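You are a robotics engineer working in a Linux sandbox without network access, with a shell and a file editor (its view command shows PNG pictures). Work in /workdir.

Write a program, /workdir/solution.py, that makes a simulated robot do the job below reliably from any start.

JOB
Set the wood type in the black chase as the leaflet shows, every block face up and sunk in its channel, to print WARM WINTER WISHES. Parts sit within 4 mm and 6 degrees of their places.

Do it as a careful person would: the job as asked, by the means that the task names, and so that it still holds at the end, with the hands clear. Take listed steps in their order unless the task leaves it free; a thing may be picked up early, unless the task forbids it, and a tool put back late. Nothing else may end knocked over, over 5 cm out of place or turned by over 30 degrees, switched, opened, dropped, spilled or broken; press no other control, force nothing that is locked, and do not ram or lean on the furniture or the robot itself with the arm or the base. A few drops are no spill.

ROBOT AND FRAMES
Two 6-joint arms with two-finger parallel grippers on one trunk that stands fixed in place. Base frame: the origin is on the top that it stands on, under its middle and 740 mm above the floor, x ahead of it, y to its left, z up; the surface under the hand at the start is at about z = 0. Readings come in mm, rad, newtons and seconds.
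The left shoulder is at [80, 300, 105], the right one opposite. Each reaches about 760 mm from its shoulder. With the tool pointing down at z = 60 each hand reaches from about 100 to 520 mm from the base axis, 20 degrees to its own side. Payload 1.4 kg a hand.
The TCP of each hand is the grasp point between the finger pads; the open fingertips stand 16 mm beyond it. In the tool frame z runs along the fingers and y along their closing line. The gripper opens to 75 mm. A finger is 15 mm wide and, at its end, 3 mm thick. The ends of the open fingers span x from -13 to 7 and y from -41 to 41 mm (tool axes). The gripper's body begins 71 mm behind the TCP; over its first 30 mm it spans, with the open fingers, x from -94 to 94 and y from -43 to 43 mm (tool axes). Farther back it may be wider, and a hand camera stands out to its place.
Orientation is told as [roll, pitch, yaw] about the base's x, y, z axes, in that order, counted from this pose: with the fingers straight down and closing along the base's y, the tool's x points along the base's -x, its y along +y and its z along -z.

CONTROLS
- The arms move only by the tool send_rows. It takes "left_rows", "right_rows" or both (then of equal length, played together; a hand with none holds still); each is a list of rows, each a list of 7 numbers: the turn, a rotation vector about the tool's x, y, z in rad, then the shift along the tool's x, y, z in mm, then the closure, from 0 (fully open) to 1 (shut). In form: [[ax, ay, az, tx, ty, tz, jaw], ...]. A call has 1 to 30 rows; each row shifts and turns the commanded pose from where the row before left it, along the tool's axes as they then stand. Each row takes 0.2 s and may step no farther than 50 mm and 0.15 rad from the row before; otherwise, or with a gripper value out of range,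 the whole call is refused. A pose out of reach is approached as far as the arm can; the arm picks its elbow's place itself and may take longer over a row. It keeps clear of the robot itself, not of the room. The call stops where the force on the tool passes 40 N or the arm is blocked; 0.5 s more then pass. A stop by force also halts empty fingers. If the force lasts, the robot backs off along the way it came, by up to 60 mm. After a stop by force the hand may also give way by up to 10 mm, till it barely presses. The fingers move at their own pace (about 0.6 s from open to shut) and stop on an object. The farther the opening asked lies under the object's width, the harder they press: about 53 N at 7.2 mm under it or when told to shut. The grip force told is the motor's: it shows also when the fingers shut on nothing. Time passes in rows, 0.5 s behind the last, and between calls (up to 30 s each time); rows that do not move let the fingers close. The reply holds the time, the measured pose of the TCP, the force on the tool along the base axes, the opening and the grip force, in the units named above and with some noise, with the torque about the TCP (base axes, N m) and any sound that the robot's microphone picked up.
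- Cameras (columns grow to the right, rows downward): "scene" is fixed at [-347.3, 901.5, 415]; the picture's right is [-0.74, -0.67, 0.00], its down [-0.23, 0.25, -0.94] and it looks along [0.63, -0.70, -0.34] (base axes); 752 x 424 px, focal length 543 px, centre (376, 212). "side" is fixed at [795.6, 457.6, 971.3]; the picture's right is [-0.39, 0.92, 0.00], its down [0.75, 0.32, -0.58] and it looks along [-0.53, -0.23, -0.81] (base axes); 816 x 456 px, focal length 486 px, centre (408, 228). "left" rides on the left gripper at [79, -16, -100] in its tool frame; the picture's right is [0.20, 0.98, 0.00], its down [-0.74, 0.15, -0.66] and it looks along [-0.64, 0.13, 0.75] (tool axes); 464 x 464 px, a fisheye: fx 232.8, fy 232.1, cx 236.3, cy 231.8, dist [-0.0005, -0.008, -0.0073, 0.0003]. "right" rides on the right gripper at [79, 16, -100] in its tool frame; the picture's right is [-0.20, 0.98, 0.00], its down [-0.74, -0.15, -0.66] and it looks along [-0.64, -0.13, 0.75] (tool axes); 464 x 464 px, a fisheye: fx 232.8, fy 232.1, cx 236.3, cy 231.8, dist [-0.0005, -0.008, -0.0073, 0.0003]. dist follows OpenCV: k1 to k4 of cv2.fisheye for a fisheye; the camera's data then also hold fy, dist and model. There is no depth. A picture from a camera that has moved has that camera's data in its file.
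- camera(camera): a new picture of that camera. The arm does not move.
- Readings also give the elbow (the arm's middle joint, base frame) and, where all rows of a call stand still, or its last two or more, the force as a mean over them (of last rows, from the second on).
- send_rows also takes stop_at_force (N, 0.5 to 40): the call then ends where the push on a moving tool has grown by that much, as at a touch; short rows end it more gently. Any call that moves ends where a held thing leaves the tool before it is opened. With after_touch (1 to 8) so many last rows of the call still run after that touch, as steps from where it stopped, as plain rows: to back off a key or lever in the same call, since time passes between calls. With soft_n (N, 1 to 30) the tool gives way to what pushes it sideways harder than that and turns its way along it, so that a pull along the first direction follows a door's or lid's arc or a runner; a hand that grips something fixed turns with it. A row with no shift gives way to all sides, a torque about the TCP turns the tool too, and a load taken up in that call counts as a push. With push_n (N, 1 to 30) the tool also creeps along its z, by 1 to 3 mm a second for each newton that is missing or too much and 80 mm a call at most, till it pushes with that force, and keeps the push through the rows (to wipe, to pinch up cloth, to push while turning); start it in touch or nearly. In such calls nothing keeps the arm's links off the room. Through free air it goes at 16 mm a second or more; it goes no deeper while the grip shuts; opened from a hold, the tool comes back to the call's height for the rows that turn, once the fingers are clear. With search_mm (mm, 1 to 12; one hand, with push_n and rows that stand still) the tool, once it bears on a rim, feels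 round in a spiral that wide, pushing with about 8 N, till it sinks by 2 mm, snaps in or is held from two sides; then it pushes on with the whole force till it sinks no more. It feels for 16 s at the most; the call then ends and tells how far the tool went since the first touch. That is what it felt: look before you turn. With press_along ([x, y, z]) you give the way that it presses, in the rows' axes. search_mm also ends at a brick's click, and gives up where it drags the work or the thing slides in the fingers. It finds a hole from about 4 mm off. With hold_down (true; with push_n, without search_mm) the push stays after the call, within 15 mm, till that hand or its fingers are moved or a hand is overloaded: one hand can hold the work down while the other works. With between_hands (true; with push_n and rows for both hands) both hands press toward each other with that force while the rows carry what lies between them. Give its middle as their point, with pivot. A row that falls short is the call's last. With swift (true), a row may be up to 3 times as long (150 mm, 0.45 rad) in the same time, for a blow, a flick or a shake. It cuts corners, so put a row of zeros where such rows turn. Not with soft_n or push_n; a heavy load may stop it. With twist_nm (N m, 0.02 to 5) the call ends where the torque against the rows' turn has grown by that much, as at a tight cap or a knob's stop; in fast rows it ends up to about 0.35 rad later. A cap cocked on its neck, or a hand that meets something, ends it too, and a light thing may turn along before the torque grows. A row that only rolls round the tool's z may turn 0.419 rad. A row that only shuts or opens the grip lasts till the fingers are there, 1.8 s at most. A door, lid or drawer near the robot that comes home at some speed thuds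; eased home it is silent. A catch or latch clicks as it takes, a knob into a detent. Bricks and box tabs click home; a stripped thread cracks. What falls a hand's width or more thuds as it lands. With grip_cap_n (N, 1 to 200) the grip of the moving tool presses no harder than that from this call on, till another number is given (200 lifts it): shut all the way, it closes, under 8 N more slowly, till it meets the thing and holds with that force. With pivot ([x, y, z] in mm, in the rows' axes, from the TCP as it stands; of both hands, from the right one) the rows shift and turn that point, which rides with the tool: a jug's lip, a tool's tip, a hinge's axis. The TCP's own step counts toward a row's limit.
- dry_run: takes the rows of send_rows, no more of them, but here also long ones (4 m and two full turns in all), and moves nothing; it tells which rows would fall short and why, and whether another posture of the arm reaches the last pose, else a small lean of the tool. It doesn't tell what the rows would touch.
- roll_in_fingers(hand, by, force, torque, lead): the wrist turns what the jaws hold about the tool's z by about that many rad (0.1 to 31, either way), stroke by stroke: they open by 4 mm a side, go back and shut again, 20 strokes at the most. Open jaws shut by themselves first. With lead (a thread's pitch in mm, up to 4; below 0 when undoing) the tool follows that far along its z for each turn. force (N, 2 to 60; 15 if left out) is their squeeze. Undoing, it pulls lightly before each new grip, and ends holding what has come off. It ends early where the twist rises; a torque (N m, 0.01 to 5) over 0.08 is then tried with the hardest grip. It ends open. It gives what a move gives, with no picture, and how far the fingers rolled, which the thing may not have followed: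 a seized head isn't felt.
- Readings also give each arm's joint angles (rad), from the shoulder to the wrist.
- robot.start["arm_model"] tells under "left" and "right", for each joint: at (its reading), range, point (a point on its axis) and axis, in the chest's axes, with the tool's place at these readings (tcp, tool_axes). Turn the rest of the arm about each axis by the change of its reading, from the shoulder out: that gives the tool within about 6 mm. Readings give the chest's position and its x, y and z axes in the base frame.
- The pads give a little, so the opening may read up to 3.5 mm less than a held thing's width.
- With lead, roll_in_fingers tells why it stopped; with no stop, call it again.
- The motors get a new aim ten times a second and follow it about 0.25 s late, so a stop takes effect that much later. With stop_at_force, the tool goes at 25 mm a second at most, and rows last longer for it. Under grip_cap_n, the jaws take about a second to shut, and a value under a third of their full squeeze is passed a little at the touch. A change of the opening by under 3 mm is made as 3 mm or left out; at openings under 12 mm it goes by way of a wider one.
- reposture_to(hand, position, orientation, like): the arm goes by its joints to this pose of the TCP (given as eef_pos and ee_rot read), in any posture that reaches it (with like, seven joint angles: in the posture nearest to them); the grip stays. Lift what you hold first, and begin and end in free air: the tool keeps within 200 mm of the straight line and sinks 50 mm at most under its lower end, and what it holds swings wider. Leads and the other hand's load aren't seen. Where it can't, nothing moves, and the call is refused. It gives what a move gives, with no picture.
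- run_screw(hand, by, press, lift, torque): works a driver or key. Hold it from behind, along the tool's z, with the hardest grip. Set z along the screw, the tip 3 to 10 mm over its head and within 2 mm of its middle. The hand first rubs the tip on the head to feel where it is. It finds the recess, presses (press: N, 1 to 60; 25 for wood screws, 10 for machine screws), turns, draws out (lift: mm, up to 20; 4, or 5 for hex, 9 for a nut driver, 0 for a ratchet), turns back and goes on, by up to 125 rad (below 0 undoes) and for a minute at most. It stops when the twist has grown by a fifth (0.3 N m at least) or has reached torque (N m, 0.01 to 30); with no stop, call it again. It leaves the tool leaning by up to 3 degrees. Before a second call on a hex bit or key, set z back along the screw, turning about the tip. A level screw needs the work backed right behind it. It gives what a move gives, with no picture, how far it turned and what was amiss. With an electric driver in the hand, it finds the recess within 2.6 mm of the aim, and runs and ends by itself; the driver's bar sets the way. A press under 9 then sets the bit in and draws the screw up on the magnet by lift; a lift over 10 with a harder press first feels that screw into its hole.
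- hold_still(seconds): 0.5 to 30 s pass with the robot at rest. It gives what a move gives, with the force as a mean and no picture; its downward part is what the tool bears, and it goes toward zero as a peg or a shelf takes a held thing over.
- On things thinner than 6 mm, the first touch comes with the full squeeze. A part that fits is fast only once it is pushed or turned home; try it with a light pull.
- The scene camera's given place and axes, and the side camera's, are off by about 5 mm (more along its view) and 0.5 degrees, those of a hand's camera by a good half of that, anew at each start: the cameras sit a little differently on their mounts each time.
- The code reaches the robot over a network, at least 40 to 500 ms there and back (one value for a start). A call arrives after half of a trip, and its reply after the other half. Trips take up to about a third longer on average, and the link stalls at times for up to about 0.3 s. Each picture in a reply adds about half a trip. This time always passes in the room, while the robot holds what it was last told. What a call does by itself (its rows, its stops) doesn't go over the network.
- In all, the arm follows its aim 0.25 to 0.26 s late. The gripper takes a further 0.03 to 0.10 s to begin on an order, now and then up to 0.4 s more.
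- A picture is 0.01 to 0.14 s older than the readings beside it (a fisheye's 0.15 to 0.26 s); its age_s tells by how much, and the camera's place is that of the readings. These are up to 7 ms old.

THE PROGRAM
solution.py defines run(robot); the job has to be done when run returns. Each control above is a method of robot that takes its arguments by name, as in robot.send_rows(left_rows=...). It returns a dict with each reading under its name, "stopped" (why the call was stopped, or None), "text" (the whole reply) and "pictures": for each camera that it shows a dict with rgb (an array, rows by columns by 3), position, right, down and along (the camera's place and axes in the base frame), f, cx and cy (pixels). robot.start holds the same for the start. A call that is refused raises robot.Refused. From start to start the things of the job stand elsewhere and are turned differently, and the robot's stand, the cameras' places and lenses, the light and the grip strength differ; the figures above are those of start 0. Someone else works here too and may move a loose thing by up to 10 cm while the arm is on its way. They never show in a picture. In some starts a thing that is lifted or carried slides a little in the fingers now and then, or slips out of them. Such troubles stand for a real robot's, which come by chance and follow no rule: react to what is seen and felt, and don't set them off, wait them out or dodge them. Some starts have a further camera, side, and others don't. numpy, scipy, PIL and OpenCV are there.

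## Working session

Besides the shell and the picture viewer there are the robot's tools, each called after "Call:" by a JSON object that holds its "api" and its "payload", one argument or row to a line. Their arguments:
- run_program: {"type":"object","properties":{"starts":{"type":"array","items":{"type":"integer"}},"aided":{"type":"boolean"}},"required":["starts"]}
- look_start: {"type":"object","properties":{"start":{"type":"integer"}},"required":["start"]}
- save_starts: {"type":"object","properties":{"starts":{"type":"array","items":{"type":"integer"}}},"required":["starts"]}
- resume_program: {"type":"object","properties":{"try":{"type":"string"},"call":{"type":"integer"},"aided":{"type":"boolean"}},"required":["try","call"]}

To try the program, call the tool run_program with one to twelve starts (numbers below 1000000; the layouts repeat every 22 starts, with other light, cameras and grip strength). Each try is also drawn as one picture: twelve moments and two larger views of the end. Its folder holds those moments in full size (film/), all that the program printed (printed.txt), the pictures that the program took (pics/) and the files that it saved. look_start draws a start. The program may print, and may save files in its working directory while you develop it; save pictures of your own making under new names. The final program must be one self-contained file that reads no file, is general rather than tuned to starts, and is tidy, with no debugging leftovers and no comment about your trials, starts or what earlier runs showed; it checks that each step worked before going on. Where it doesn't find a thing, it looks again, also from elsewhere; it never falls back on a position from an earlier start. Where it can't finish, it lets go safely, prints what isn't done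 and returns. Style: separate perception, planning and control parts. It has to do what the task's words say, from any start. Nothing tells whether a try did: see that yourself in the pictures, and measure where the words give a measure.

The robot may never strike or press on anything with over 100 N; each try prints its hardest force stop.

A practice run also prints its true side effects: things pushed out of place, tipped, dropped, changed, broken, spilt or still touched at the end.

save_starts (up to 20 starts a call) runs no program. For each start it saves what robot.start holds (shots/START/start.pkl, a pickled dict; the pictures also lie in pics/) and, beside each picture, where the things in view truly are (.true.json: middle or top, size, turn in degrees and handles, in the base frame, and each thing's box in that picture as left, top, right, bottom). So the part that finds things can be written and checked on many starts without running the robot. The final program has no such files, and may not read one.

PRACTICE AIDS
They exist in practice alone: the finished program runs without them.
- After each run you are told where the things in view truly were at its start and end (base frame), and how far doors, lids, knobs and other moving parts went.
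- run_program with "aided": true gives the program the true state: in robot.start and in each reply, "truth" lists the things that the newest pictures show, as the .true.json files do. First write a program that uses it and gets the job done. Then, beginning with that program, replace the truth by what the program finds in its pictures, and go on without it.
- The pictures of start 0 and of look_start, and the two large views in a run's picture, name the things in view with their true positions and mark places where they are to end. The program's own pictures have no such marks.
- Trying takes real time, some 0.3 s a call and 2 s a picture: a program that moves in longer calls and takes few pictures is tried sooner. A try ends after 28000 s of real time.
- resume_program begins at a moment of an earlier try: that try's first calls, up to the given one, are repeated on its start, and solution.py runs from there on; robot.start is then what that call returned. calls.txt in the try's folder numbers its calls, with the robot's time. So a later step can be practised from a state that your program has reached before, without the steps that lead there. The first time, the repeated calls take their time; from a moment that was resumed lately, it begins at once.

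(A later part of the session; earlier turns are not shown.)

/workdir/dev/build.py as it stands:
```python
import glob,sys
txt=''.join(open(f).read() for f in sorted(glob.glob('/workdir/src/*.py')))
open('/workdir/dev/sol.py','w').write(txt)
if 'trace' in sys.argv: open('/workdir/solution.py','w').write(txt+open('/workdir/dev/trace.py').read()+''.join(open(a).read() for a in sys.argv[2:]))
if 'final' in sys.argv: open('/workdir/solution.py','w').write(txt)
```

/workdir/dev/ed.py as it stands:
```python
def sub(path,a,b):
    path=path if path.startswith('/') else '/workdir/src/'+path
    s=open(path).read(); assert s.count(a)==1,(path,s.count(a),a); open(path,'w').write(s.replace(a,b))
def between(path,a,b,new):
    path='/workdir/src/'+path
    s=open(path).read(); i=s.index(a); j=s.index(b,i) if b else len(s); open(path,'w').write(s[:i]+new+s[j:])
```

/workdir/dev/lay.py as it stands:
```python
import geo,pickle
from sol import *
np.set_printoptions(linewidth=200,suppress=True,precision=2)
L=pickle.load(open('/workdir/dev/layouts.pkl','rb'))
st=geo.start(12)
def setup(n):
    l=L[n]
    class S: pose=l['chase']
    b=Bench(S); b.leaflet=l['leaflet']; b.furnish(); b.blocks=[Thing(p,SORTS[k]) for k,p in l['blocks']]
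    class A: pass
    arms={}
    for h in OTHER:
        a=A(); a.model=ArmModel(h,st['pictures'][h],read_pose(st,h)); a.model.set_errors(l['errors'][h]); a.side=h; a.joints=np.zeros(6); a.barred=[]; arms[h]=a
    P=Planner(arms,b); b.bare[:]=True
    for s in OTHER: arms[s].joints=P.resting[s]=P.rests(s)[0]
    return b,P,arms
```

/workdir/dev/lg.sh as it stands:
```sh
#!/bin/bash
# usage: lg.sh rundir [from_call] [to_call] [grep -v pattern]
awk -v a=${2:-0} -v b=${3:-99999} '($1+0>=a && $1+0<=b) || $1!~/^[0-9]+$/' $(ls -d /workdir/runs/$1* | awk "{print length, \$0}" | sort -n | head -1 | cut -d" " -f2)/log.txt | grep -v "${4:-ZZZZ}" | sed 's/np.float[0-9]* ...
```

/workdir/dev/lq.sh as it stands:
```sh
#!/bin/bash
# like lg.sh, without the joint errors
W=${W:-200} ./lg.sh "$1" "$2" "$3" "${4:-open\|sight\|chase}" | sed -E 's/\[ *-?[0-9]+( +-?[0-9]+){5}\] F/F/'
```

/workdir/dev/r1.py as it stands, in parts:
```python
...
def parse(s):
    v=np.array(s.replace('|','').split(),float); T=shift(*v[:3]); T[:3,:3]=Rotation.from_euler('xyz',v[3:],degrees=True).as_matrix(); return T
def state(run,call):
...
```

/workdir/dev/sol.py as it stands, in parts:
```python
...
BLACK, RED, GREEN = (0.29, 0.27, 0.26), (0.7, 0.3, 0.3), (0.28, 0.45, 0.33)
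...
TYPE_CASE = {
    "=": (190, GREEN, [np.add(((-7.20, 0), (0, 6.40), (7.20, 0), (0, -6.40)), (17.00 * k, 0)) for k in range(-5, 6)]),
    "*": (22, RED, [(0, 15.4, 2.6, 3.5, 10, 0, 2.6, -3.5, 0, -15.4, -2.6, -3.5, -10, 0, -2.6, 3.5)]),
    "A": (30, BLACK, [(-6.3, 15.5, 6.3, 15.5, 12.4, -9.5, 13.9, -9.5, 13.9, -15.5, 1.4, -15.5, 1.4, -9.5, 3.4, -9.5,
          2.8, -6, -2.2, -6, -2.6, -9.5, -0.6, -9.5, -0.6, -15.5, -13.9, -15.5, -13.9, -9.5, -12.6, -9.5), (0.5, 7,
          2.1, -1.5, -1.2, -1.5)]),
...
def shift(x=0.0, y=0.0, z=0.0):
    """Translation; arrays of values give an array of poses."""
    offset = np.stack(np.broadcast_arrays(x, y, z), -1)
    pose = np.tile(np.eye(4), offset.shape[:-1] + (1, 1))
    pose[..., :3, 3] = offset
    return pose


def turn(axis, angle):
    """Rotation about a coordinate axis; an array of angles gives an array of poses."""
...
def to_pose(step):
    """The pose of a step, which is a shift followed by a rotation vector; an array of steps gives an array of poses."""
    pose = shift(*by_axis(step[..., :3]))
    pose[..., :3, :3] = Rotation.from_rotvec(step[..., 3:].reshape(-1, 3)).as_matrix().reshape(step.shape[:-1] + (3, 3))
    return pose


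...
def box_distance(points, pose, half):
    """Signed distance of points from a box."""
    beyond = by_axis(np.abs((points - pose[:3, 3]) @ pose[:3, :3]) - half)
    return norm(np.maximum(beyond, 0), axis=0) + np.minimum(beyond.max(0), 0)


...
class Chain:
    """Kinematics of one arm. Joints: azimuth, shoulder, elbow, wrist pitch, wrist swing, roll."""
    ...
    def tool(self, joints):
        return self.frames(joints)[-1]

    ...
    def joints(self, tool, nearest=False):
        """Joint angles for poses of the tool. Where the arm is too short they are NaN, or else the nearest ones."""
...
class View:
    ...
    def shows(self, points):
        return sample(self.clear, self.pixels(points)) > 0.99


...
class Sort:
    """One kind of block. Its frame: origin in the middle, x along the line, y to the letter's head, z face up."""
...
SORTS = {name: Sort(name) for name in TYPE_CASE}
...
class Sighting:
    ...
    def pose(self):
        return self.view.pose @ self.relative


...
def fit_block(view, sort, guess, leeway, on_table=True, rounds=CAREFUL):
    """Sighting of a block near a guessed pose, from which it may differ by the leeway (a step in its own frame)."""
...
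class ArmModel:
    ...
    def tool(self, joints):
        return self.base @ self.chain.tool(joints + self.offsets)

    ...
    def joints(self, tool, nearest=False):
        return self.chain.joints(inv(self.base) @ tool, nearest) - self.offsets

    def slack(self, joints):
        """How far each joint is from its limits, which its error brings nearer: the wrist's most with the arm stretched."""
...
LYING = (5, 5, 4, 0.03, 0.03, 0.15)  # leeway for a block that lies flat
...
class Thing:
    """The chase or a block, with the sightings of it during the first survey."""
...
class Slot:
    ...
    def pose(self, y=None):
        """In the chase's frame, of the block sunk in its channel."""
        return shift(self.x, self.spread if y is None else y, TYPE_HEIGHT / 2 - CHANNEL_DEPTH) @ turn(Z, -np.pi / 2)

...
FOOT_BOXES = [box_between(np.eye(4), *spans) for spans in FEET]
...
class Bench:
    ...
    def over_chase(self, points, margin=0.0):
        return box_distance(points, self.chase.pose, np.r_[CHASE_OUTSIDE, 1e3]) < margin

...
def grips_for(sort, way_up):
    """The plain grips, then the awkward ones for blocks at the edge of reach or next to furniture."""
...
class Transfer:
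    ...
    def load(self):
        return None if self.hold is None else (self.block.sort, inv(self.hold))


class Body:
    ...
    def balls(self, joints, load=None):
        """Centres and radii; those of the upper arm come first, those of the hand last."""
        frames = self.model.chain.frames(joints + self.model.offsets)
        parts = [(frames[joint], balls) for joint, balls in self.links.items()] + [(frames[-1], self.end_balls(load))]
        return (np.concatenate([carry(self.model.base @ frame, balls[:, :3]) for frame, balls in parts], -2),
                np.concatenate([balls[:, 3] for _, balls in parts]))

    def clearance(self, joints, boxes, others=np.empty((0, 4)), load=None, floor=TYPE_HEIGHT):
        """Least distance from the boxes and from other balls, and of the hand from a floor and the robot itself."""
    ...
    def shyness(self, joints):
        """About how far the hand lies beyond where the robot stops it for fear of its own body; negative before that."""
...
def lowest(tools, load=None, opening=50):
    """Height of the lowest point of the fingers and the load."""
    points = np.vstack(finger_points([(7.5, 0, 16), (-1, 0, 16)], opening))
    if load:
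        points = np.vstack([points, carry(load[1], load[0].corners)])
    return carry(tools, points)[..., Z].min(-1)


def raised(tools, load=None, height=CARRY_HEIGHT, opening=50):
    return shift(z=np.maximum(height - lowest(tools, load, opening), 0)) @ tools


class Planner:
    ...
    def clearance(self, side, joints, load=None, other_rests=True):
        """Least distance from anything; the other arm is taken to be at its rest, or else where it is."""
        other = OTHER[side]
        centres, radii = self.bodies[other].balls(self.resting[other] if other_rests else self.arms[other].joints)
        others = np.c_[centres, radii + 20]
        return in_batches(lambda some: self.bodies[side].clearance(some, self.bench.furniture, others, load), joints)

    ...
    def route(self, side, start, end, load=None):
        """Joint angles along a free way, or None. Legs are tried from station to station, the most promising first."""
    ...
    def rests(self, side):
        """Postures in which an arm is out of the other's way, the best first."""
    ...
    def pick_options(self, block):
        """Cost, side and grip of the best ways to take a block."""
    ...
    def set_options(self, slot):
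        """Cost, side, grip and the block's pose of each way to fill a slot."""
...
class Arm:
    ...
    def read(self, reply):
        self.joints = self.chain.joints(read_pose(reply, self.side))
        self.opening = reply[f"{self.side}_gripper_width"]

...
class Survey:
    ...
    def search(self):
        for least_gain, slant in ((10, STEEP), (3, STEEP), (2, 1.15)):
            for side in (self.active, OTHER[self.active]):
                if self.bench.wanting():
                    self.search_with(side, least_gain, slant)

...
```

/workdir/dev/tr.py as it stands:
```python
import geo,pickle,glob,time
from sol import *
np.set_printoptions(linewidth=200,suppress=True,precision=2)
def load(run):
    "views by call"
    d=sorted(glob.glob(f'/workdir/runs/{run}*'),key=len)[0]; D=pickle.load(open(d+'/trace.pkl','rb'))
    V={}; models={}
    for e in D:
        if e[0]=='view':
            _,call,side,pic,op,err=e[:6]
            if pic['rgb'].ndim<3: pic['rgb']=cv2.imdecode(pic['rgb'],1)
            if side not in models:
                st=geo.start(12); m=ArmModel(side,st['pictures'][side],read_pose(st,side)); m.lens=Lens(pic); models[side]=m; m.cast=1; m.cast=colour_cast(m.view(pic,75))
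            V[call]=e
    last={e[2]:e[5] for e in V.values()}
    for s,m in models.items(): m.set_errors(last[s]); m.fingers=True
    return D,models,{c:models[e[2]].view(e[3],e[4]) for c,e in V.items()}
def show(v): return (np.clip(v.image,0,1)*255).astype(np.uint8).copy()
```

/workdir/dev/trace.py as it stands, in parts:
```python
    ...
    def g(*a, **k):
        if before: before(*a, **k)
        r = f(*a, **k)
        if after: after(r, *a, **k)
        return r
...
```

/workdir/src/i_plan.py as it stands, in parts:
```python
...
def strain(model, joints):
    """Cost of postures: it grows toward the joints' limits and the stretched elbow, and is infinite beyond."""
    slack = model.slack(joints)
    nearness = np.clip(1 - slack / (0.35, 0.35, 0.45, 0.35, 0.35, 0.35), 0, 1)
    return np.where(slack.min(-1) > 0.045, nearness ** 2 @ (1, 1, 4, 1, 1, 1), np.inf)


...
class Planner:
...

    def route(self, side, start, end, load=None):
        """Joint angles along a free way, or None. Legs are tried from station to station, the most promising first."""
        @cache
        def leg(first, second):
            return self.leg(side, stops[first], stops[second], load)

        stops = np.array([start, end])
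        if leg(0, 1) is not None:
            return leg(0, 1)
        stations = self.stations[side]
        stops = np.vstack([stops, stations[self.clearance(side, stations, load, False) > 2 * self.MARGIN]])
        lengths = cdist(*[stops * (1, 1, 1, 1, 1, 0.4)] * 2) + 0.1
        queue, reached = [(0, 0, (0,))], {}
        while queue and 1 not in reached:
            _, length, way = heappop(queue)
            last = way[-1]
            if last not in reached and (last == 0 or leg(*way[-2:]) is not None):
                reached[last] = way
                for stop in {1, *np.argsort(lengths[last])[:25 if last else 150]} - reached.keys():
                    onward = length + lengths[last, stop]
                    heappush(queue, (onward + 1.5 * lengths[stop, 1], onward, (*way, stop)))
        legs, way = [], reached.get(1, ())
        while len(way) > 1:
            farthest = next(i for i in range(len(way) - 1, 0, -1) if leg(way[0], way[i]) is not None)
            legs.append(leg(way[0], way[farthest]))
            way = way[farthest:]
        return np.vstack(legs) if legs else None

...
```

```bash
cd /workdir/dev; grep -n "def verify_block" -A32 ../src/g_search.py; grep -n "def identify" -A28 ../src/g_search.py; cat > y1.py <<'EOF'
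import r1,tr,geo
from sol import *
D,M,V,b,P,arms=r1.state('035_start97',758)
side='right'; m=M[side]; q=arms[side].joints; P.resting['left']=arms['left'].joints
print(q,P.clearance(side,q[None],None,False),P.bodies[side].shyness(q), m.slack(q))
H=SORTS['H']; g=grips_for(H,0)[0][0]; load=(H,inv(g.hold))
slot=[s for s in b.slots if s.sort is H][0]
e=m.joints(raised(b.chase.pose@slot.pose()@g.hold,load),nearest=True); print(e)
def diag(start,end):
    path=np.linspace(start,end,int(np.abs(end-start).max()/0.05)+2); tools=m.tool(path)
    p2=m.joints(raised(tools,load,min(60,*lowest(tools[[0,-1]],load))))
    print('limits',((p2>Chain.LOW)&(p2<Chain.HIGH)).all())
    print(P.clearance(side,p2,load,False).round(1)); print((-P.bodies[side].shyness(p2)).round(1))
diag(q,e)
print(P.route(side,q,e,load) is not None)
body=P.bodies[side]
c,r=body.balls(q,load); up=len(body.links[1])
d=cdist(c[up:],body.posts[:,:3])-r[up:,None]-body.posts[:,3]; i=np.unravel_index(d.argmin(),d.shape); print(d.min(),i[0]+up,c[i[0]+up],body.posts[i[1]])
print([ (box_distance(c[2:],*x)-r[2:]).min().round() for x in b.furniture])
EOF
python3 y1.py
```

```text
216:def verify_block(view, sort, guess):
217-    """Sighting of a block of this sort on the table, at or near a guessed pose, or None; and whether another lies there."""
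218-    found = sight_block(view, sort, guess)
219-    if sort.is_border or (found and found.misfit < FINE_FIT):
220-        return found, False
221-    plan = Overhead(view, STENCILS.HEIGHT, 2, 1.3 * (view.pose[2, 3] - STENCILS.HEIGHT))
222-    rival, sure = identify(view, STENCILS.guesses_at(plan, np.r_[guess[:2, 3], STENCILS.HEIGHT]))
223-    if rival is None or (found and not sure and rival.misfit > 0.8 * found.misfit):
224-        return found, False
225-    if rival.sort is sort and norm((rival.pose - guess)[:2, 3]) < 25:
226-        return rival, False
227-    supplanted = rival.sort is not sort and box_distance(guess[:3, 3], rival.pose, rival.sort.half) < 0 and (sure or found)
228-    return None if supplanted else found, bool(supplanted)
229-
230-
231-def sight_block(view, sort, guess, on_table=True, leeway=LYING):
232-    """Sighting of a block of this sort near a guessed pose, the right way up if that is a close call, or None."""
233-    found = fit_block(view, sort, guess, leeway, on_table)
234-    if found and sort.is_border:
235-        found = fit_block(view, sort, count_diamonds(view, found.pose)[0], leeway, on_table, (0.7, 0, 0))
236-    if found and on_table and sort.name in NEARLY_EITHER_WAY_UP:
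237-        other = fit_block(view, sort, found.pose @ turn(Z, np.pi), leeway, on_table, (0.7, 0, 0))
238-        found = other if other and other.misfit < 0.97 * found.misfit else found
239-    return found if found and found.misfit < (POOR_FIT if on_table else SHADED_FIT) and found.share > 0.3 else None
240-
241-
242-def sight_loosely(view, sort, guess, leeway, slips):
243-    """Sighting of a block off the table, or None.
244-
245-    It is taken to lean as guessed, unless another lean, or a slip by one of these steps, fits clearly better.
246-    """
247-    steady = sight_block(view, sort, guess, False, np.multiply(leeway, (1, 1, 1, 0.04, 0.04, 1)))
248-    poses = [guess]
199:def identify(view, guesses, on_table=True):
200-    """The sighting that fits best of these sorts and poses, or None, and whether it leaves no doubt of the sort."""
201-    found = []
202-    for rounds, keep in (((2.0, 1.5, 1.0), 4), ((0.7, 0), 4)):
203-        found = [fit_block(view, sort, pose, LYING, on_table, rounds) for sort, pose in guesses]
204-        found = sorted((sighting for sighting in found if sighting), key=lambda sighting: sighting.misfit)[:keep]
205-        guesses = [(sighting.sort, sighting.pose) for sighting in found]
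206-    if not found or found[0].misfit > 1.5 * POOR_FIT:
207-        return None, False
208-    best = sight_block(view, found[0].sort, found[0].pose, on_table)
209-    if best is None:
210-        return None, False
211-    rival = min((other.misfit for other in found if other.sort is not best.sort), default=1)
212-    enough = count_diamonds(view, best.pose)[1] if best.sort.is_border else best.share > 0.7
213-    return best, best.misfit < GOOD_FIT and enough and rival > 1.25 * best.misfit
214-
215-
216-def verify_block(view, sort, guess):
217-    """Sighting of a block of this sort on the table, at or near a guessed pose, or None; and whether another lies there."""
218-    found = sight_block(view, sort, guess)
219-    if sort.is_border or (found and found.misfit < FINE_FIT):
220-        return found, False
221-    plan = Overhead(view, STENCILS.HEIGHT, 2, 1.3 * (view.pose[2, 3] - STENCILS.HEIGHT))
222-    rival, sure = identify(view, STENCILS.guesses_at(plan, np.r_[guess[:2, 3], STENCILS.HEIGHT]))
223-    if rival is None or (found and not sure and rival.misfit > 0.8 * found.misfit):
224-        return found, False
225-    if rival.sort is sort and norm((rival.pose - guess)[:2, 3]) < 25:
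226-        return rival, False
227-    supplanted = rival.sort is not sort and box_distance(guess[:3, 3], rival.pose, rival.sort.half) < 0 and (sure or found)
[1.53 0.56 1.32 1.23 0.05 1.  ] [13.57] -9.607545268622369 [1.05 1.5  0.91 0.3  1.49 1.06]
[ 0.39 -0.11  2.17  1.07  0.03  1.97]
limits True
[ 13.6  15.8  18.4   5.3  -1.6  -0.9   6.8   9.4  15.8  24.2  36.9  52.5  70.   88.8  97.7 103.2 109.7 110.  110.2 110.2 110.2 109.4 107.1 104.5]
[  9.6  22.6  31.2  38.7  48.1  58.9  70.7  83.2  96.1 108.4 116.4 123.9 131.2 138.5 145.8 151.6 147.9 144.6 141.7 135.8 128.  120.2 112.6 103.6]
False
13.57297140155866 25 [-42.87  61.49 174.33] [-29.7   0.  165.   28. ]
[np.float64(376.0), np.float64(468.0), np.float64(148.0), np.float64(170.0), np.float64(364.0), np.float64(366.0), np.float64(423.0), np.float64(19.0), np.float64(61.0), np.float64(93.0)]
```

```bash
cd /workdir/dev; cat > y7.py <<'EOF'
# routes from every block's best picks to the chase and back, over all known layouts, plus blocks round the trunk
from lay import *
import time,sys
rng=np.random.default_rng(0); tot=0; bad=[]; T=[]
for n in sorted(L)[::2]:
    b,P,arms=setup(n); slot=b.slots[9]
    b.blocks=[]
    while len(b.blocks)<14:
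        p=shift(rng.uniform(25,190),rng.uniform(-470,470),11.5)@turn(Z,rng.uniform(0,7))
        if min(box_distance(p[:3,3],*x) for x in FOOT_BOXES)>32 and not b.over_chase(p[:3,3],30): b.blocks.append(Thing(p,SORTS['H']))
    blocks=b.blocks; sets=P.set_options(slot)
    for k in blocks:
        b.blocks=[k]
        for c,side,g in P.pick_options(k)[:3]:
            m=P.models[side]; load=(k.sort,inv(g.hold))
            q=m.joints(raised(k.pose@g.approach,load)); home=P.resting[side]
            t=time.process_time(); r=P.route(side,q,home,load); T.append(time.process_time()-t); tot+=1
            if r is None: bad.append((n,side,k.pose[:2,3].round(),q.round(2),round(float(P.clearance(side,q[None],load)[0]))))
print(tot,len(bad),'cpu',np.percentile(T,(50,90,99,100)))
for x in bad[:12]: print(*x)
EOF
time python3 y7.py; ./lq.sh 035_start96 330 345 | cut -c1-330; ./lq.sh 035_start96 398 412| cut -c1-200
```

```text
325 20 cpu [0.04 0.06 1.82 1.86]
8 left [ 44. -87.] [-1.61  0.3   1.68  0.83 -0.02 -0.05] 11
8 left [ 44. -87.] [-1.61  0.15  1.91  0.58 -0.01 -0.06] 16
8 left [141. 302.] [-0.26  0.04  2.28  1.43 -0.03  0.6 ] 7
8 left [141. 302.] [-0.32 -0.43  2.42  1.33  0.26 -0.54] 7
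8 left [141. 302.] [-0.48 -0.06  2.34  1.39  0.07  0.51] 2
8 left [164. -71.] [-1.4   0.51  1.4   1.24 -0.04  1.16] 54
8 left [164. -71.] [-1.17  0.41  1.56  1.19 -0.03 -1.76] 90
8 left [186.   3.] [-1.14  0.38  1.6   1.17 -0.03 -0.14] 102
8 left [186.   3.] [-1.02  0.2   1.84  1.12 -0.03 -1.59] 104
8 left [176. -22.] [-1.12  0.39  1.59  1.18 -0.03 -0.89] 70
8 left [95. 81.] [-1.1  -0.33  2.37  1.06 -0.17 -1.97] 41
8 left [95. 81.] [-1.46 -0.16  2.18  1.03 -0.15  0.81] 29
 330 542.4 held M True (-0.6 0.5 0.8 | -0.0 0.3 0.4) nominal (-1.1 0.5 0.0 | -0.0 0.3 0.4)
 332 544.5 mv r 3 [ 395. -121. 58.] err [-0.6 -0.5 -1.7] F [4.5, 2.7, 0.0] w 33.0 
 333 546.0 mv r 3 [ 395. -121. 44.] err [-0.6 -0.4 -2.1] F [-1.3, 0.1, 1.4] w 33.0 T
 334 549.5 mv r 13 [ 396. -120. 34.] err [ 0.6 -0.1 0.2] F [-5.2, -2.9, -1.9] w 33.0 T
 335 551.6 mv r 5 [ 394. -130. 34.] err [-1.2 2.4 0.4] F [-2.5, -1.5, -0.3] w 33.0 T
 337 554.5 mv r 5 [ 393. -131. 54.] err [-0.8 -0.8 -2.5] F [1.1, 0.1, -3.2] w 45.9 T
 339 555.8 SET M of *WARM* (-2.7 0.0 0.0 | 0.0 0.0 0.0)
 339 555.8 PLAN * of *WARM* ('right', 'set', (7.9), '(170.9 -269.6 11.5 | 0.0 0.0 -48.5)', '->', '(395.2 -95.3 15.2 | 0.0 0.0 90.2)', 'grip', '(2.6 0.0 15.0 | 180.0 -8.6 180.0)')
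 340 555.8 DRY right hand would fall short: row 22 (row 22: the arm would meet the robot's body; short by 4.0 mm and 0.035 rad; no clear posture reaches the last pose from here; it does with the tool 
 341 555.8 DRY right hand would fall short: row 22 (row 22: the arm would meet the robot's body; short by 4.0 mm and 0.035 rad; no clear posture reaches the last pose from here; it does with the tool 
 342 555.8 DRY right hand would fall short: row 22 (row 22: the arm would meet the robot's body; short by 4.0 mm and 0.035 rad; no clear posture reaches the last pose from here; it does with the tool 
 343 555.8 DRY right hand would fall short: row 22 (row 22: the arm would meet the robot's body; short by 4.0 mm and 0.035 rad; no clear posture reaches the last pose from here; it does with the tool 
 343 555.8 SETBACK <run_path>.Blocked: no free way leads there
 344 559.3 mv r 6 [ 392. -131. 94.] err [-1.3 0.1 -2.1] F [-1.6, -0.7, -2.5] w 74.9 T
 345 560.2 anchor right [ 0. 12. 17. -16. -1. -2.]
 345 560.2 PLAN * of *WARM* ('right', 'regrip', (8.0), '(170.9 -269.6 11.5 | 0.0 0.0 -48.5)', '->', '(304.5 7.0 11.5 | 0.0 0.0 -45.0)', 'grip', '(4.5 0.0 14.5 | 180.0 -18.9 180.0)')
 399 630.6 mv r 5 [ 395. -159. 35.] err [-0.3 -1.5 0.8] F [3.9, 2.3, 0.2] w 32.7 T
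 401 634.5 mv r 5 [ 395. -159. 56.] err [ 0.1 0.6 -0.4] F [0.1, -0.7, -1.2] w 45.9 T
 402 635.7 PLAN W of WINTER ('right', 'set', (8.0), '(84.9 -163.1 11.5 | 0.0 0.0 115.3)', '->', '(340.9 -248.5 15.2 | 0.0 0.0 -89.8)', 'grip', '(2.6 0.0 15.0 | 180.0 -8.6 180.0)')
 403 635.7 DRY right hand would fall short: row 11, 12 (row 11: the arm would meet the robot's body; short by 6.0 mm and 0.017 rad; no clear posture reaches the last pose from here; it does with the t
 404 635.7 DRY right hand would fall short: row 11, 12 (row 11: the arm would meet the robot's body; short by 6.0 mm and 0.017 rad; no clear posture reaches the last pose from here; it does with the t
 405 635.7 DRY right hand would fall short: row 11, 12 (row 11: the arm would meet the robot's body; short by 6.0 mm and 0.017 rad; no clear posture reaches the last pose from here; it does with the t
 406 635.7 DRY right hand would fall short: row 11, 12 (row 11: the arm would meet the robot's body; short by 6.0 mm and 0.017 rad; no clear posture reaches the last pose from here; it does with the t
 406 635.7 SETBACK <run_path>.Blocked: no free way leads there
 407 639.3 mv r 6 [ 394. -159. 95.] err [-0.6 -0.5 -0.6] F [0.3, 0.9, -2.2] w 74.9 T
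 408 640.2 anchor right [ -1. 15. 12. -11. -10. 1.]
 408 640.2 PLAN W of WINTER ('right', 'regrip', (8.7), '(86.1 -420.0 11.5 | 0.0 0.0 -169.5)', '->', '(328.2 -352.8 11.5 | 0.0 0.0 180.0)', 'grip', '(0.0 6.2 13.5 | 180.0 -28.6 -90.0)')
 410 647.5 mv r 27 [ 87. -425. 55.] err [0. 1.1 0.7] F [1.4, -2.7, -0.3] w 74.9 
real	0m50.276s
user	0m50.347s
sys	0m0.124s
```

```bash
cd /workdir/dev; cat > y1.py <<'EOF'
from lay import *
b,P,arms=setup(8); side='left'; m=P.models[side]; home=P.resting[side]
H=SORTS['H']; g=grips_for(H,0)[0][0]; load=(H,inv(g.hold))
q=np.array([-1.14,0.38,1.6,1.17,-0.03,-0.14]); print(home,m.tool(home)[:3,3],P.clearance(side,home[None],load),P.bodies[side].shyness(home))
print(P.route(side,q,home,load) is not None,P.route(side,q,home) is not None, P.route(side,home,q,load) is not None)
def diag(start,end):
    path=np.linspace(start,end,int(np.abs(end-start).max()/0.05)+2); tools=m.tool(path)
    p2=m.joints(raised(tools,load,min(60,*lowest(tools[[0,-1]],load))))
    print('limits',((p2>Chain.LOW)&(p2<Chain.HIGH)).all())
    print(P.clearance(side,p2,load,False).round(1)); print((-P.bodies[side].shyness(p2)).round(1))
diag(q,home)
print(len(P.rests(side)), m.tool(P.rests(side)[:10])[:,:3,3].round())
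EOF
python3 y1.py; sed -i 's/for x in bad\[:12\]: print(\*x)/print(Counter((x[0],x[1]) for x in bad))\nfor x in [x for x in bad if x[0]!=8][:12]: print(*x)/' y7.py
```

```text
[ 1.4  -0.11  2.09  1.16 -0.   -0.  ] [ 89.79 496.65  83.58] [38.67] -43.883486880062335
False False False
limits True
[101.9 102.4 102.8 103.2 103.6 100.6  97.6  94.9  92.4  90.3  88.3  86.7  85.4  82.4  67.8  53.4  39.3  25.6  12.8   2.6  -9.1 -12.1 -13.5 -16.6 -17.6 -17.8 -23.  -18.3 -16.8 -21.1 -29.5 -38.4 -47.7
 -49.6 -59.5 -63.  -65.2 -64.2 -54.4 -57.2 -54.7 -52.2 -49.2 -46.3 -41.3 -35.3 -23.8 -10.1   3.7  17.5  31.4  38.7]
[ 84.8  99.8 114.3 117.  115.9 114.8 113.7 112.6 111.5 110.4 109.3 107.7 106.1 104.5 102.9 101.3  99.7  98.1  96.5  94.9  93.3  91.6  90.   88.4  86.8  85.2  83.6  82.   80.4  78.8  77.2  75.6  74.
  72.4  70.8  69.2  67.7  66.1  64.5  62.9  61.3  59.7  58.2  56.6  55.   53.5  51.9  50.4  48.8  47.3  45.8  43.9]
265 [[ 90. 497.  84.]
 [ 50. 499.  83.]
 [ 67. 509.  84.]
 [ 75. 507.  83.]
 [ 98. 546.  83.]
 [ 25. 506.  83.]
 [ 33. 506.  82.]
 [ 49. 549.  82.]
 [ 75. 558.  83.]
 [ 55. 532.  84.]]
```

```bash
cd /workdir/dev; cat > y7.py <<'EOF'
# routes from the best picks of blocks round the trunk to a free posture
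from lay import *
import time,sys
rng=np.random.default_rng(0); tot=0; bad=[]; T=[]; mins=[]
for n in sorted(L)[::2]:
    b,P,arms=setup(n); blocks=[]; home={}
    for s,sg in (('left',1),('right',-1)):
        for r in P.rests(s):
            if abs(r[0])<.7 or r[0]*sg<0: arms[s].joints=P.resting[s]=r; break
    while len(blocks)<30:
        p=shift(rng.uniform(25,150),rng.uniform(-470,470),11.5)@turn(Z,rng.uniform(0,7))
        if len(blocks)<15: p[0,3]=rng.uniform(25,70); p[1,3]*=.35
        if min(box_distance(p[:3,3],*x) for x in FOOT_BOXES)>32 and not b.over_chase(p[:3,3],30) and min(box_distance(p[:3,3],*x) for x in b.furniture)>32: blocks.append(Thing(p,SORTS['H']))
    for k in blocks:
        b.blocks=[k]
        for c,side,g in P.pick_options(k)[:3]:
            m=P.models[side]; load=(k.sort,inv(g.hold))
            q=m.joints(raised(k.pose@g.approach,load)); home=P.resting[side]
            t=time.process_time(); r=P.route(side,q,home,load); T.append(time.process_time()-t); tot+=1
            if r is None: bad.append((n,side,k.pose[:2,3].round(),q.round(2),round(float(P.clearance(side,q[None],load)[0])),round(c,1)))
print(tot,len(bad),'cpu',np.percentile(T,(50,90,99,100)))
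print(Counter((x[0],x[1]) for x in bad))
for x in bad[:14]: print(*x)
EOF
time python3 y7.py
```

```text
708 42 cpu [0.04 0.1  1.74 1.91]
Counter({(8, 'left'): 33, (0, 'left'): 2, (2, 'right'): 1, (4, 'left'): 1, (6, 'left'): 1, (8, 'right'): 1, (15, 'left'): 1, (18, 'left'): 1, (18, 'right'): 1})
0 left [  33. -153.] [-1.74  0.48  1.44  0.72  0.3  -0.68] 8 5.8
0 left [  32. -145.] [-1.76  0.49  1.41  0.81  0.37 -0.88] 9 4.2
2 right [ 47. 152.] [ 1.66  0.47  1.46  0.83 -0.34  0.71] 16 4.7
4 left [  30. -102.] [-1.69  0.53  1.34  1.14 -0.12  0.93] 6 2.5
6 left [ 28. 156.] [-2.12 -0.22  2.27  1.12  0.12  0.78] 5 5.5
8 left [ 60. -80.] [-1.57  0.27  1.72  0.82  0.02 -0.17] 11 3.0
8 left [ 60. -80.] [-1.58  0.13  1.94  0.59  0.05 -0.17] 15 5.5
8 left [ 59. 114.] [-1.39 -0.2   2.23  1.11 -0.04 -0.79] 38 0.4
8 left [ 59. 114.] [-1.49 -0.31  2.29  1.07  0.08 -0.88] 40 0.8
8 left [ 59. 114.] [-1.31 -0.08  2.17  1.18 -0.13 -0.7 ] 37 1.1
8 left [ 66. 103.] [-1.46 -0.37  2.33  1.02 -0.32  1.02] 41 1.3
8 left [34. 78.] [-1.52 -0.42  2.39  0.81 -0.39  0.73] 12 6.9
8 left [  32. -160.] [-1.59  0.44  1.52  0.71 -0.21  0.31] 6 7.0
8 left [  36. -161.] [-1.6   0.43  1.54  0.67 -0.1   0.11] 8 6.4
real	1m31.473s
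user	1m31.402s
sys	0m0.079s
```

```bash
cd /workdir/dev; cat > e.py <<'EOF'
from ed import sub
f='i_plan.py'
sub(f,"""    def route(self, side, start, end, load=None):
""","""    def sidesteps(self, side, joints):
        \"\"\"Postures round about this one, by which the hand may get out of a corner.\"\"\"
        model = self.models[side]
        tool = model.tool(joints)
        steps = to_pose(np.array(list(product((-45, 0, 45), (-45, 0, 45), (0, 60), [0], [0], (-0.7, 0, 0.7)))))
        postures = model.joints(shift(*tool[:3, 3]) @ steps @ shift(*-tool[:3, 3]) @ tool)
        return postures[np.isfinite(strain(model, postures))]

    def route(self, side, start, end, load=None):
""")
sub(f,"""        stations = self.stations[side]
        stops = np.vstack([stops, stations[""","""        stations = np.vstack([self.stations[side], self.sidesteps(side, start), self.sidesteps(side, end)])
        stops = np.vstack([stops, stations[""")
EOF
PYTHONPATH=. python3 e.py; python3 build.py; sed -i 's/if abs(r\[0\])<.7 or r\[0\]\*sg<0:/if r[0]*sg<.3:/' y7.py; time python3 y7.py
```

```text
707 6 cpu [0.04 0.08 0.81 1.01]
Counter({(0, 'left'): 2, (2, 'right'): 1, (8, 'right'): 1, (8, 'left'): 1, (18, 'right'): 1})
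0 left [  33. -153.] [-1.74  0.48  1.44  0.72  0.3  -0.68] 8 5.8
0 left [  32. -145.] [-1.76  0.49  1.41  0.81  0.37 -0.88] 9 4.2
2 right [ 47. 152.] [ 1.66  0.47  1.46  0.83 -0.34  0.71] 16 4.7
8 right [34. 78.] [1.48 0.57 1.35 1.22 0.32 0.11] 11 6.5
8 left [126. 383.] [ 1.26 -0.45  2.4   1.34 -0.45  1.06] 5 14.6
18 right [ 32. 161.] [ 1.71  0.5   1.45  0.8  -0.24  0.56] 4 6.9
real	0m46.284s
user	0m45.990s
sys	0m0.096s
```

```bash
cd /workdir/dev; cut -c1-150 ../src/b_glyphs.py | head -12; sed -n 1,75p ../src/d_fit.py; grep -n "def fit_block" -A22 ../src/*.py | cut -d- -f3- | head -40
```

```text
# The type as seen from above: width, ink, and the outlines of the face as x, y, x, y, ...
TYPE_CASE = {
    "=": (190, GREEN, [np.add(((-7.20, 0), (0, 6.40), (7.20, 0), (0, -6.40)), (17.00 * k, 0)) for k in range(-5, 6)]),
    "*": (22, RED, [(0, 15.4, 2.6, 3.5, 10, 0, 2.6, -3.5, 0, -15.4, -2.6, -3.5, -10, 0, -2.6, 3.5)]),
    "A": (30, BLACK, [(-6.3, 15.5, 6.3, 15.5, 12.4, -9.5, 13.9, -9.5, 13.9, -15.5, 1.4, -15.5, 1.4, -9.5, 3.4, -9.5,
          2.8, -6, -2.2, -6, -2.6, -9.5, -0.6, -9.5, -0.6, -15.5, -13.9, -15.5, -13.9, -9.5, -12.6, -9.5), (0.5, 7,
          2.1, -1.5, -1.2, -1.5)]),
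    "E": (26, BLACK, [(-12.2, 15.5, 12.2, 15.5, 12.2, 9.5, 10.2, 9.5, 10.2, -9.5, 12.2, -9.5, 12.2, -15.5, -12.2,
          -15.5, -12.2, -2.6, -4.4, -2.6, -4, -8.5, 0.2, -8.5, 0.2, -2.4, -3, -2, -3, 2.8, 0.2, 3.2, 0.2, 8.5, -4,
          8.5, -4.4, 3.6, -12.2, 3.6)]),
    "H": (31, BLACK, [(2.5, 2.7, 2.5, 9.5, 0.7, 9.5, 0.7, 15.5, 14.6, 15.5, 14.6, 9.5, 12.6, 9.5, 12.6, -9.5, 14.6,
          -9.5, 14.6, -15.5, 0.7, -15.5, 0.7, -9.5, 2.5, -9.5, 2.5, -3.2, -2.5, -3.2, -2.5, -9.5, -0.7, -9.5, -0.7,

# ======================================================================================
# Perception
# ======================================================================================

class Lens:
    """The fisheye of a hand camera."""

    def __init__(self, picture):
        self.focal = np.array([picture["f"], picture["fy"]])
        self.centre = np.array([picture["cx"], picture["cy"]])
        self.distortion = np.r_[np.asarray(picture["dist"])[::-1], 1.0]
        self.size = np.array(picture["rgb"].shape[1::-1])
        offsets = (np.stack(np.meshgrid(*map(np.arange, self.size)), -1) - self.centre) / self.focal
        angle = radius = norm(offsets, axis=-1, keepdims=True) + 1e-9
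        for _ in range(5):
            angle = radius / np.polyval(self.distortion, angle ** 2)
        self.rays = np.concatenate([offsets * np.sin(angle) / radius, np.cos(angle)], -1)

    def project(self, points):
        radius = np.hypot(points[..., :1], points[..., 1:2]) + 1e-9
        angle = np.minimum(np.arctan2(radius, points[..., 2:]), 1.6)
        return points[..., :2] * (angle * np.polyval(self.distortion, angle ** 2) / radius) * self.focal + self.centre


@dataclass(eq=False)
class View:
    """A picture of a hand camera."""
    side: str
    lens: Lens
    image: np.ndarray
    clear: np.ndarray  # 1 where the picture shows the room, 0 where it shows the hand
    joints: np.ndarray  # as read
    pose: np.ndarray  # of the camera, as well as it is known

    def pixels(self, points):
        return self.lens.project((points - self.pose[:3, 3]) @ self.pose[:3, :3])

    def shows(self, points):
        return sample(self.clear, self.pixels(points)) > 0.99


def sample(image, pixels, interpolation=cv2.INTER_LINEAR):
    """The image's values at these pixels; 0 outside it."""
    flat = np.float32(pixels).reshape(-1, 2)
    padded = np.pad(flat, ((0, 256 - len(flat) % 256), (0, 0))).reshape(-1, 256, 2)
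    values = cv2.remap(image, padded, None, interpolation).reshape((-1,) + image.shape[2:])
    return values[:len(flat)].reshape(pixels.shape[:-1] + image.shape[2:])


def blur(image, sigma):
    return cv2.GaussianBlur(image, (0, 0), sigma) if sigma else image


# ---- Blocks: draw the block as the camera would see it, compare, and adjust its pose ----

BACKDROP, END, FLANK, UNDERSIDE, SHOULDER, WALL, FACE = range(7)
FINE = 4  # drawing is done this much finer than the picture
SOFTNESS = 0.7  # of the pictures, in pixels
SHADOW_WIDTH = {True: 10.0, False: 4.0}  # of the soft edges of shadows in mm, on the table and under the hand
CAREFUL = (2.5, 2.5, 1.5, 1.5, 1.5, 0.7, 0.7, 0.7, 0, 0, 0)  # added blur, round by round


class Sort:
    """One kind of block. Its frame: origin in the middle, x along the line, y to the letter's head, z face up."""

    def __init__(self, name):
        self.name = name
        self.width, ink, outlines = TYPE_CASE[name]
        self.is_border = name == "="
        self.depth = BORDER_DEPTH if self.is_border else LINE_DEPTH
        self.half = np.array([self.width, self.depth, TYPE_HEIGHT]) / 2
        self.outlines = [np.reshape(outline, (-1, 2)) for outline in outlines]
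        self.glyph = [spaced(np.insert(outline, 2, self.half[Z], 1), 9, closed=True) for outline in self.outlines]
        foot = self.half * [(1, 1, -1), (-1, 1, -1), (-1, -1, -1), (1, -1, -1)]
../src/d_fit.py:197:def fit_block(view, sort, guess, leeway, on_table=True, rounds=CAREFUL):
    """Sighting of a block near a guessed pose, from which it may differ by the leeway (a step in its own frame)."""
    start = relative = inv(view.pose) @ guess
    prior = np.diag(1 / np.square(leeway))
    for softening in rounds:
        compared = compare_block(view, sort, relative, softening, on_table)
        if compared is None:
            return None
        drawn, difference, weight, rays, misfit, share = compared
        used = weight > 0
        eye, rays = inv(relative)[:3, 3], rays[used] @ relative[:3, :3]
        high = sort.half - (0, 0, RELIEF / 2)
        points = np.clip(eye + rays * box_crossing(eye, rays, -sort.half, high)[0][:, None], -sort.half, high)
        flow = pixel_flow(view.lens, relative, points)
        down, right = (slope[used][..., None] for slope in np.gradient(drawn, axis=(0, 1)))
        jacobian = -(right * flow[:, None, 0] + down * flow[:, None, 1]).reshape(-1, 6)
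        weighted = jacobian.T * np.repeat(weight[used], 3) / 0.15 ** 2 / (3 + 8 * softening ** 2)
        information = weighted @ jacobian
        pull = weighted @ difference[used].ravel() + prior @ to_step(inv(start) @ relative)
        relative = relative @ to_pose(-np.linalg.solve(information + prior, pull))
    return Sighting(view, relative, inv(information + prior / 100), misfit, sort, share)
```

```bash
cd /workdir/dev; sed -n 11,36p ../src/b_glyphs.py; ls glyph* g?.py; head -c 1500 glyphs0.py; sed -n 75,100p ../src/d_fit.py
```

```text
    "H": (31, BLACK, [(2.5, 2.7, 2.5, 9.5, 0.7, 9.5, 0.7, 15.5, 14.6, 15.5, 14.6, 9.5, 12.6, 9.5, 12.6, -9.5, 14.6,
          -9.5, 14.6, -15.5, 0.7, -15.5, 0.7, -9.5, 2.5, -9.5, 2.5, -3.2, -2.5, -3.2, -2.5, -9.5, -0.7, -9.5, -0.7,
          -15.5, -14.6, -15.5, -14.6, -9.5, -12.6, -9.5, -12.6, 9.5, -14.6, 9.5, -14.6, 15.5, -0.7, 15.5, -0.7, 9.5,
          -2.5, 9.5, -2.5, 2.7)]),
    "I": (16, BLACK, [(7.1, 15.5, 7.1, 9.5, 5.2, 9.5, 5.2, -9.5, 7.1, -9.5, 7.1, -15.5, -7.1, -15.5, -7.1, -9.5, -5.2,
          -9.5, -5.2, 9.5, -7.1, 9.5, -7.1, 15.5)]),
    "M": (41, BLACK, [(-19.8, 15.5, -4.6, 15.5, -0.3, 4.5, 3.8, 15.5, 19.8, 15.5, 19.8, 9.5, 18, 9.5, 18, -9.5, 19.8,
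          -9.5, 19.8, -15.5, 8.2, -15.5, 8.2, -9.5, 9.8, -9.5, 9.5, 4, 3.2, -15.5, -1.7, -15.5, -7.8, 4, -8, -9.5,
          -6.4, -9.5, -6.4, -15.5, -19.8, -15.5, -19.8, -9.5, -18, -9.5, -18, 9.5, -19.8, 9.5)]),
    "N": (34, BLACK, [(-16.2, 15.5, -4.6, 15.5, -4.6, 9.5, -6.2, 9.5, -6.2, 0.5, 3.4, 15.5, 16.2, 15.5, 16.2, 9.5,
          14.3, 9.5, 14.3, -9.5, 16.2, -9.5, 16.2, -15.5, 4.6, -15.5, 4.6, -9.5, 6.2, -9.5, 6.2, 1.5, -4.4, -15.5,
          -14.4, -15.5, -14.4, 9.5, -16.2, 9.5)]),
    "R": (29, BLACK, [(13.8, 15.5, 13.8, 9.5, 12, 9.5, 12, -9.5, 13.8, -9.5, 13.8, -15.5, -0.2, -15.5, -0.2, -9.5,
          1.6, -9.5, 1.6, -3, -0.8, -3, -2, -4.8, -2, -15.5, -13.8, -15.5, -13.8, -9.5, -12, -9.5, -11.3, -3.5, -8.8,
          -1, -11.2, 2, -12, 6, -11.4, 10, -9.4, 13.2, -6, 15, -3, 15.5), (1.6, 8.6, 1.6, 2.6, -1, 2.8, -2, 4.5, -2,
          7, -1, 8.4)]),
    "S": (25, BLACK, [(-10.5, 13.5, -5.4, 15.1, 1, 15.5, 6.2, 14.4, 9.3, 12.3, 11.5, 8, 11.6, 3.3, 10, 0.4, 8, -1.6,
          0.6, -5.6, -0.4, -7, 1.6, -7.5, 3.3, -5.6, 9.9, -6.1, 9.9, -13.1, 4.4, -15.1, -1, -15.4, -6.7, -14.1, -10.2,
          -10.6, -11.1, -6.6, -11, -3.4, -10, -0.5, -7.4, 2.2, -0.6, 5.8, 0.3, 7.4, -1.4, 7.9, -3.3, 5.7, -10.5,
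          6.4)]),
    "T": (29, BLACK, [(13.5, 15.5, 13.5, 5.8, 7.4, 5.8, 7.1, 9, 5.1, 9, 5.1, -9.5, 7.3, -9.5, 7.3, -15.5, -7.3, -15.5,
          -7.3, -9.5, -5.1, -9.5, -5.1, 9, -7.1, 9, -7.4, 5.8, -13.5, 5.8, -13.5, 15.5)]),
    "W": (44, BLACK, [(5, 15.5, 8, -1, 9.6, 9.5, 8.6, 9.5, 8.6, 15.5, 21.3, 15.5, 21.3, 9.5, 19.6, 9.5, 14.1, -15.5,
          3.7, -15.5, 0, 1.5, -3.7, -15.5, -14.1, -15.5, -19.6, 9.5, -21.3, 9.5, -21.3, 15.5, -8.6, 15.5, -8.6, 9.5,
          -9.6, 9.5, -8, -1, -5, 15.5)]),
}
g1.py
g2.py
g3.py
glyph0.pkl
glyphs0.py
import numpy as np
def mir(h): h=list(h); return h+[(-x,y) for x,y in h[::-1] if x]
G={
'*':[[(0,15.5),(2.3,3.7),(10,0),(2.3,-3.7),(0,-15.5),(-2.3,-3.7),(-10,0),(-2.3,3.7)]],
'W':[mir([(5,15.5),(8,-1),(9.6,9.5),(8.6,9.5),(8.6,15.5),(21.3,15.5),(21.3,9.5),(19.6,9.5),(14.1,-15.5),(3.7,-15.5),(0,1.5)])],
'A':[[(-6.3,15.5),(6.3,15.5),(12.4,-9.5),(13.9,-9.5),(13.9,-15.5),(1.4,-15.5),(1.4,-9.5),(3.4,-9.5),(2.8,-6),(-2.2,-6),(-2.6,-9.5),(-0.6,-9.5),(-0.6,-15.5),(-13.9,-15.5),(-13.9,-9.5),(-12.6,-9.5)],[(0.5,7),(2.1,-1.5),(-1.2,-1.5)]],
'M':[[(-19.8,15.5),(-4.6,15.5),(-0.3,4.5),(3.8,15.5),(19.8,15.5),(19.8,9.5),(18,9.5),(18,-9.5),(19.8,-9.5),(19.8,-15.5),(8.2,-15.5),(8.2,-9.5),(9.8,-9.5),(9.5,4),(3.2,-15.5),(-1.7,-15.5),(-7.8,4),(-8,-9.5),(-6.4,-9.5),(-6.4,-15.5),(-19.8,-15.5),(-19.8,-9.5),(-18,-9.5),(-18,9.5),(-19.8,9.5)]],
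'I':[mir([(7.1,15.5),(7.1,9.5),(5.2,9.5),(5.2,-9.5),(7.1,-9.5),(7.1,-15.5)])],
'N':[[(-16.2,15.5),(-4.6,15.5),(-4.6,9.5),(-6.2,9.5),(-6.2,0.5),(3.4,15.5),(16.2,15.5),(16.2,9.5),(14.3,9.5),(14.3,-9.5),(16.2,-9.5),(16.2,-15.5),(4.6,-15.5),(4.6,-9.5),(6.2,-9.5),(6.2,1.5),(-4.4,-15.5),(-14.4,-15.5),(-14.4,9.5),(-16.2,9.5)]],
'T':[mir([(13.5,15.5),(13.5,5.8),(7.4,5.8),(7.1,9),(5.1,9),(5.1,-9.5),(7.3,-9.5),(7.3,-15.5)])],
'E':[[(-12.2,15.5),(12.2,15.5),(12.2,9.5),(10.2,9.5),(10.2,-9.5),(12.2,-9.5),(12.2,-15.5),(-12.2,-15.5),(-12.2,-2.6),(-4.4,-2.6),(-4,-8.5),(0.2,-8.5),(0.2,-2.4),(-3,-2),(-3,2.8),(0.2,3.2),(0.2,8.5),(-4,8.5),(-4.4,3.6),(-12.2,3.6)]],
'R':[[(13.8,15.5),        foot = self.half * [(1, 1, -1), (-1, 1, -1), (-1, -1, -1), (1, -1, -1)]
        top = foot + (0, 0, TYPE_HEIGHT - RELIEF)
        self.corners = np.vstack([foot, foot * (1, 1, -1)])
        faces = [(UNDERSIDE, (0, 0, -1), foot), (SHOULDER, (0, 0, 1), top)]
        for i, normal in enumerate([(0, 1, 0), (-1, 0, 0), (0, -1, 0), (1, 0, 0)]):
            faces.append((END if i % 2 else FLANK, normal, [top[i], top[i - 3], foot[i - 3], foot[i]]))
        self.faces = [(part, np.array(normal), spaced(corners, 9, closed=True)) for part, normal, corners in faces]
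        self.colours = np.array([TABLE_GREY, SHADED_WOOD, SHADED_WOOD, PALE_WOOD, PALE_WOOD, SHADED_WOOD, ink])
        self.ink = cv2.fillPoly(np.zeros(np.int32(self.half[1::-1] * 2 * FINE), np.float32),
                                [np.int32((outline + self.half[:2]) * FINE) for outline in self.outlines], 1)
        self.edges = np.vstack([spaced(loop, 12, closed=True) for loop in (self.corners[:4], self.corners[4:])])
        self.skin, self.skin_normals, self.skin_shares = box_skin(self.half - (0, 0, 0.5))

    def inked(self, points):
        return sample(self.ink, (points + self.half)[:, :2] * FINE) > 0.5

    def draw(self, lens, pose, corner, size):
        """How much of each pixel of a window each part of the block covers; the pose is in the camera's frame."""
        def trace(points):
            return np.int32(np.round(((lens.project(carry(pose, points)) - corner + 0.5) * FINE - 0.5) * 8))

        eye = inv(pose)[:3, 3]
        parts = np.zeros(size[::-1] * FINE, np.uint8)
        for part, normal, outline in self.faces:
            if normal @ (eye - outline[0]) > 0:
                cv2.fillPoly(parts, [trace(outline)], part, shift=3)
```

```bash
cd /workdir/dev; cat > y8.py <<'EOF'
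import r1,tr,glob,re,os,sol
from sol import *
base=np.reshape(TYPE_CASE['H'][2][0],(-1,2)).copy()
def variant(d):
    o=base.copy(); k=np.abs(o[:,1])<4; o[k,1]=np.sign(o[k,1])*2.95+d
    TYPE_CASE['h']=(31,BLACK,[o.ravel()]); return Sort('h')
DS=np.array([-1.2,-.6,0,.6,1.2]); VS=[variant(d) for d in DS]
def best(v,pose,on):
    f=fit_block(v,VS[2],pose,LYING if on else (4,2,4,.01,.01,.08),on)
    if not f or f.misfit>.16 or f.share<.9: return None
    m=[fit_block(v,s,f.pose,LYING if on else (4,2,4,.01,.01,.08),on,(0,0)).misfit for s in VS]
    p=np.polyfit(DS,m,2); return -p[1]/2/p[0],f.misfit,norm(f.relative[:3,3])
for d in sorted(glob.glob('/workdir/runs/03[45]_*')):
    run=os.path.basename(d); L=open(d+'/log.txt').read()
    D,M,V=tr.load(run)
    pose=r1.parse(re.search(r'block H True \((.*?)\)',L)[1]); c0=int(re.search(r'(\d+) +\S+ PLAN H',L)[1])
    out=[]
    for c,v in V.items():
        if c<=c0+4 and norm(v.pose[:3,3]-pose[:3,3])<230 and v.shows(pose[None,:3,3])[0]:
            r=best(v,pose,True)
            if r: out.append(f"{r[0]:+.2f}")
    print(run,' '.join(out),flush=True)
EOF
time python3 y8.py
```

```text
034_start88 -0.31 -0.51
034_start89 -0.25 +0.28
034_start90 -0.31
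034_start91 -0.08 +0.70 -0.82 +0.11 +0.29 -0.84 -0.62 -0.28 -1.02 +0.32
034_start92 -1.28 +0.34 -0.59 +0.14
034_start93 -0.93
034_start94 +0.58 -0.30 -0.31 -2.47 -0.25 -0.42 -0.26 -0.09 -0.87
034_start95 -0.07 -0.49 -0.30
035_start100 +0.11 +0.14 +0.22 +0.18
035_start101 
035_start102 -0.54 +0.03
035_start110 -1.64 -0.41
035_start96 +1.16
035_start97 -0.07 +0.50
035_start98 -1.58 -0.32 -0.93 +0.16 -0.24 +0.19 +0.56 -0.51 -0.85 -0.74 -0.17
035_start99 +0.43 +0.05 +1.50 -0.04 +0.02 +0.78 +0.12 +0.19
real	0m21.458s
user	0m20.452s
sys	0m1.144s
```

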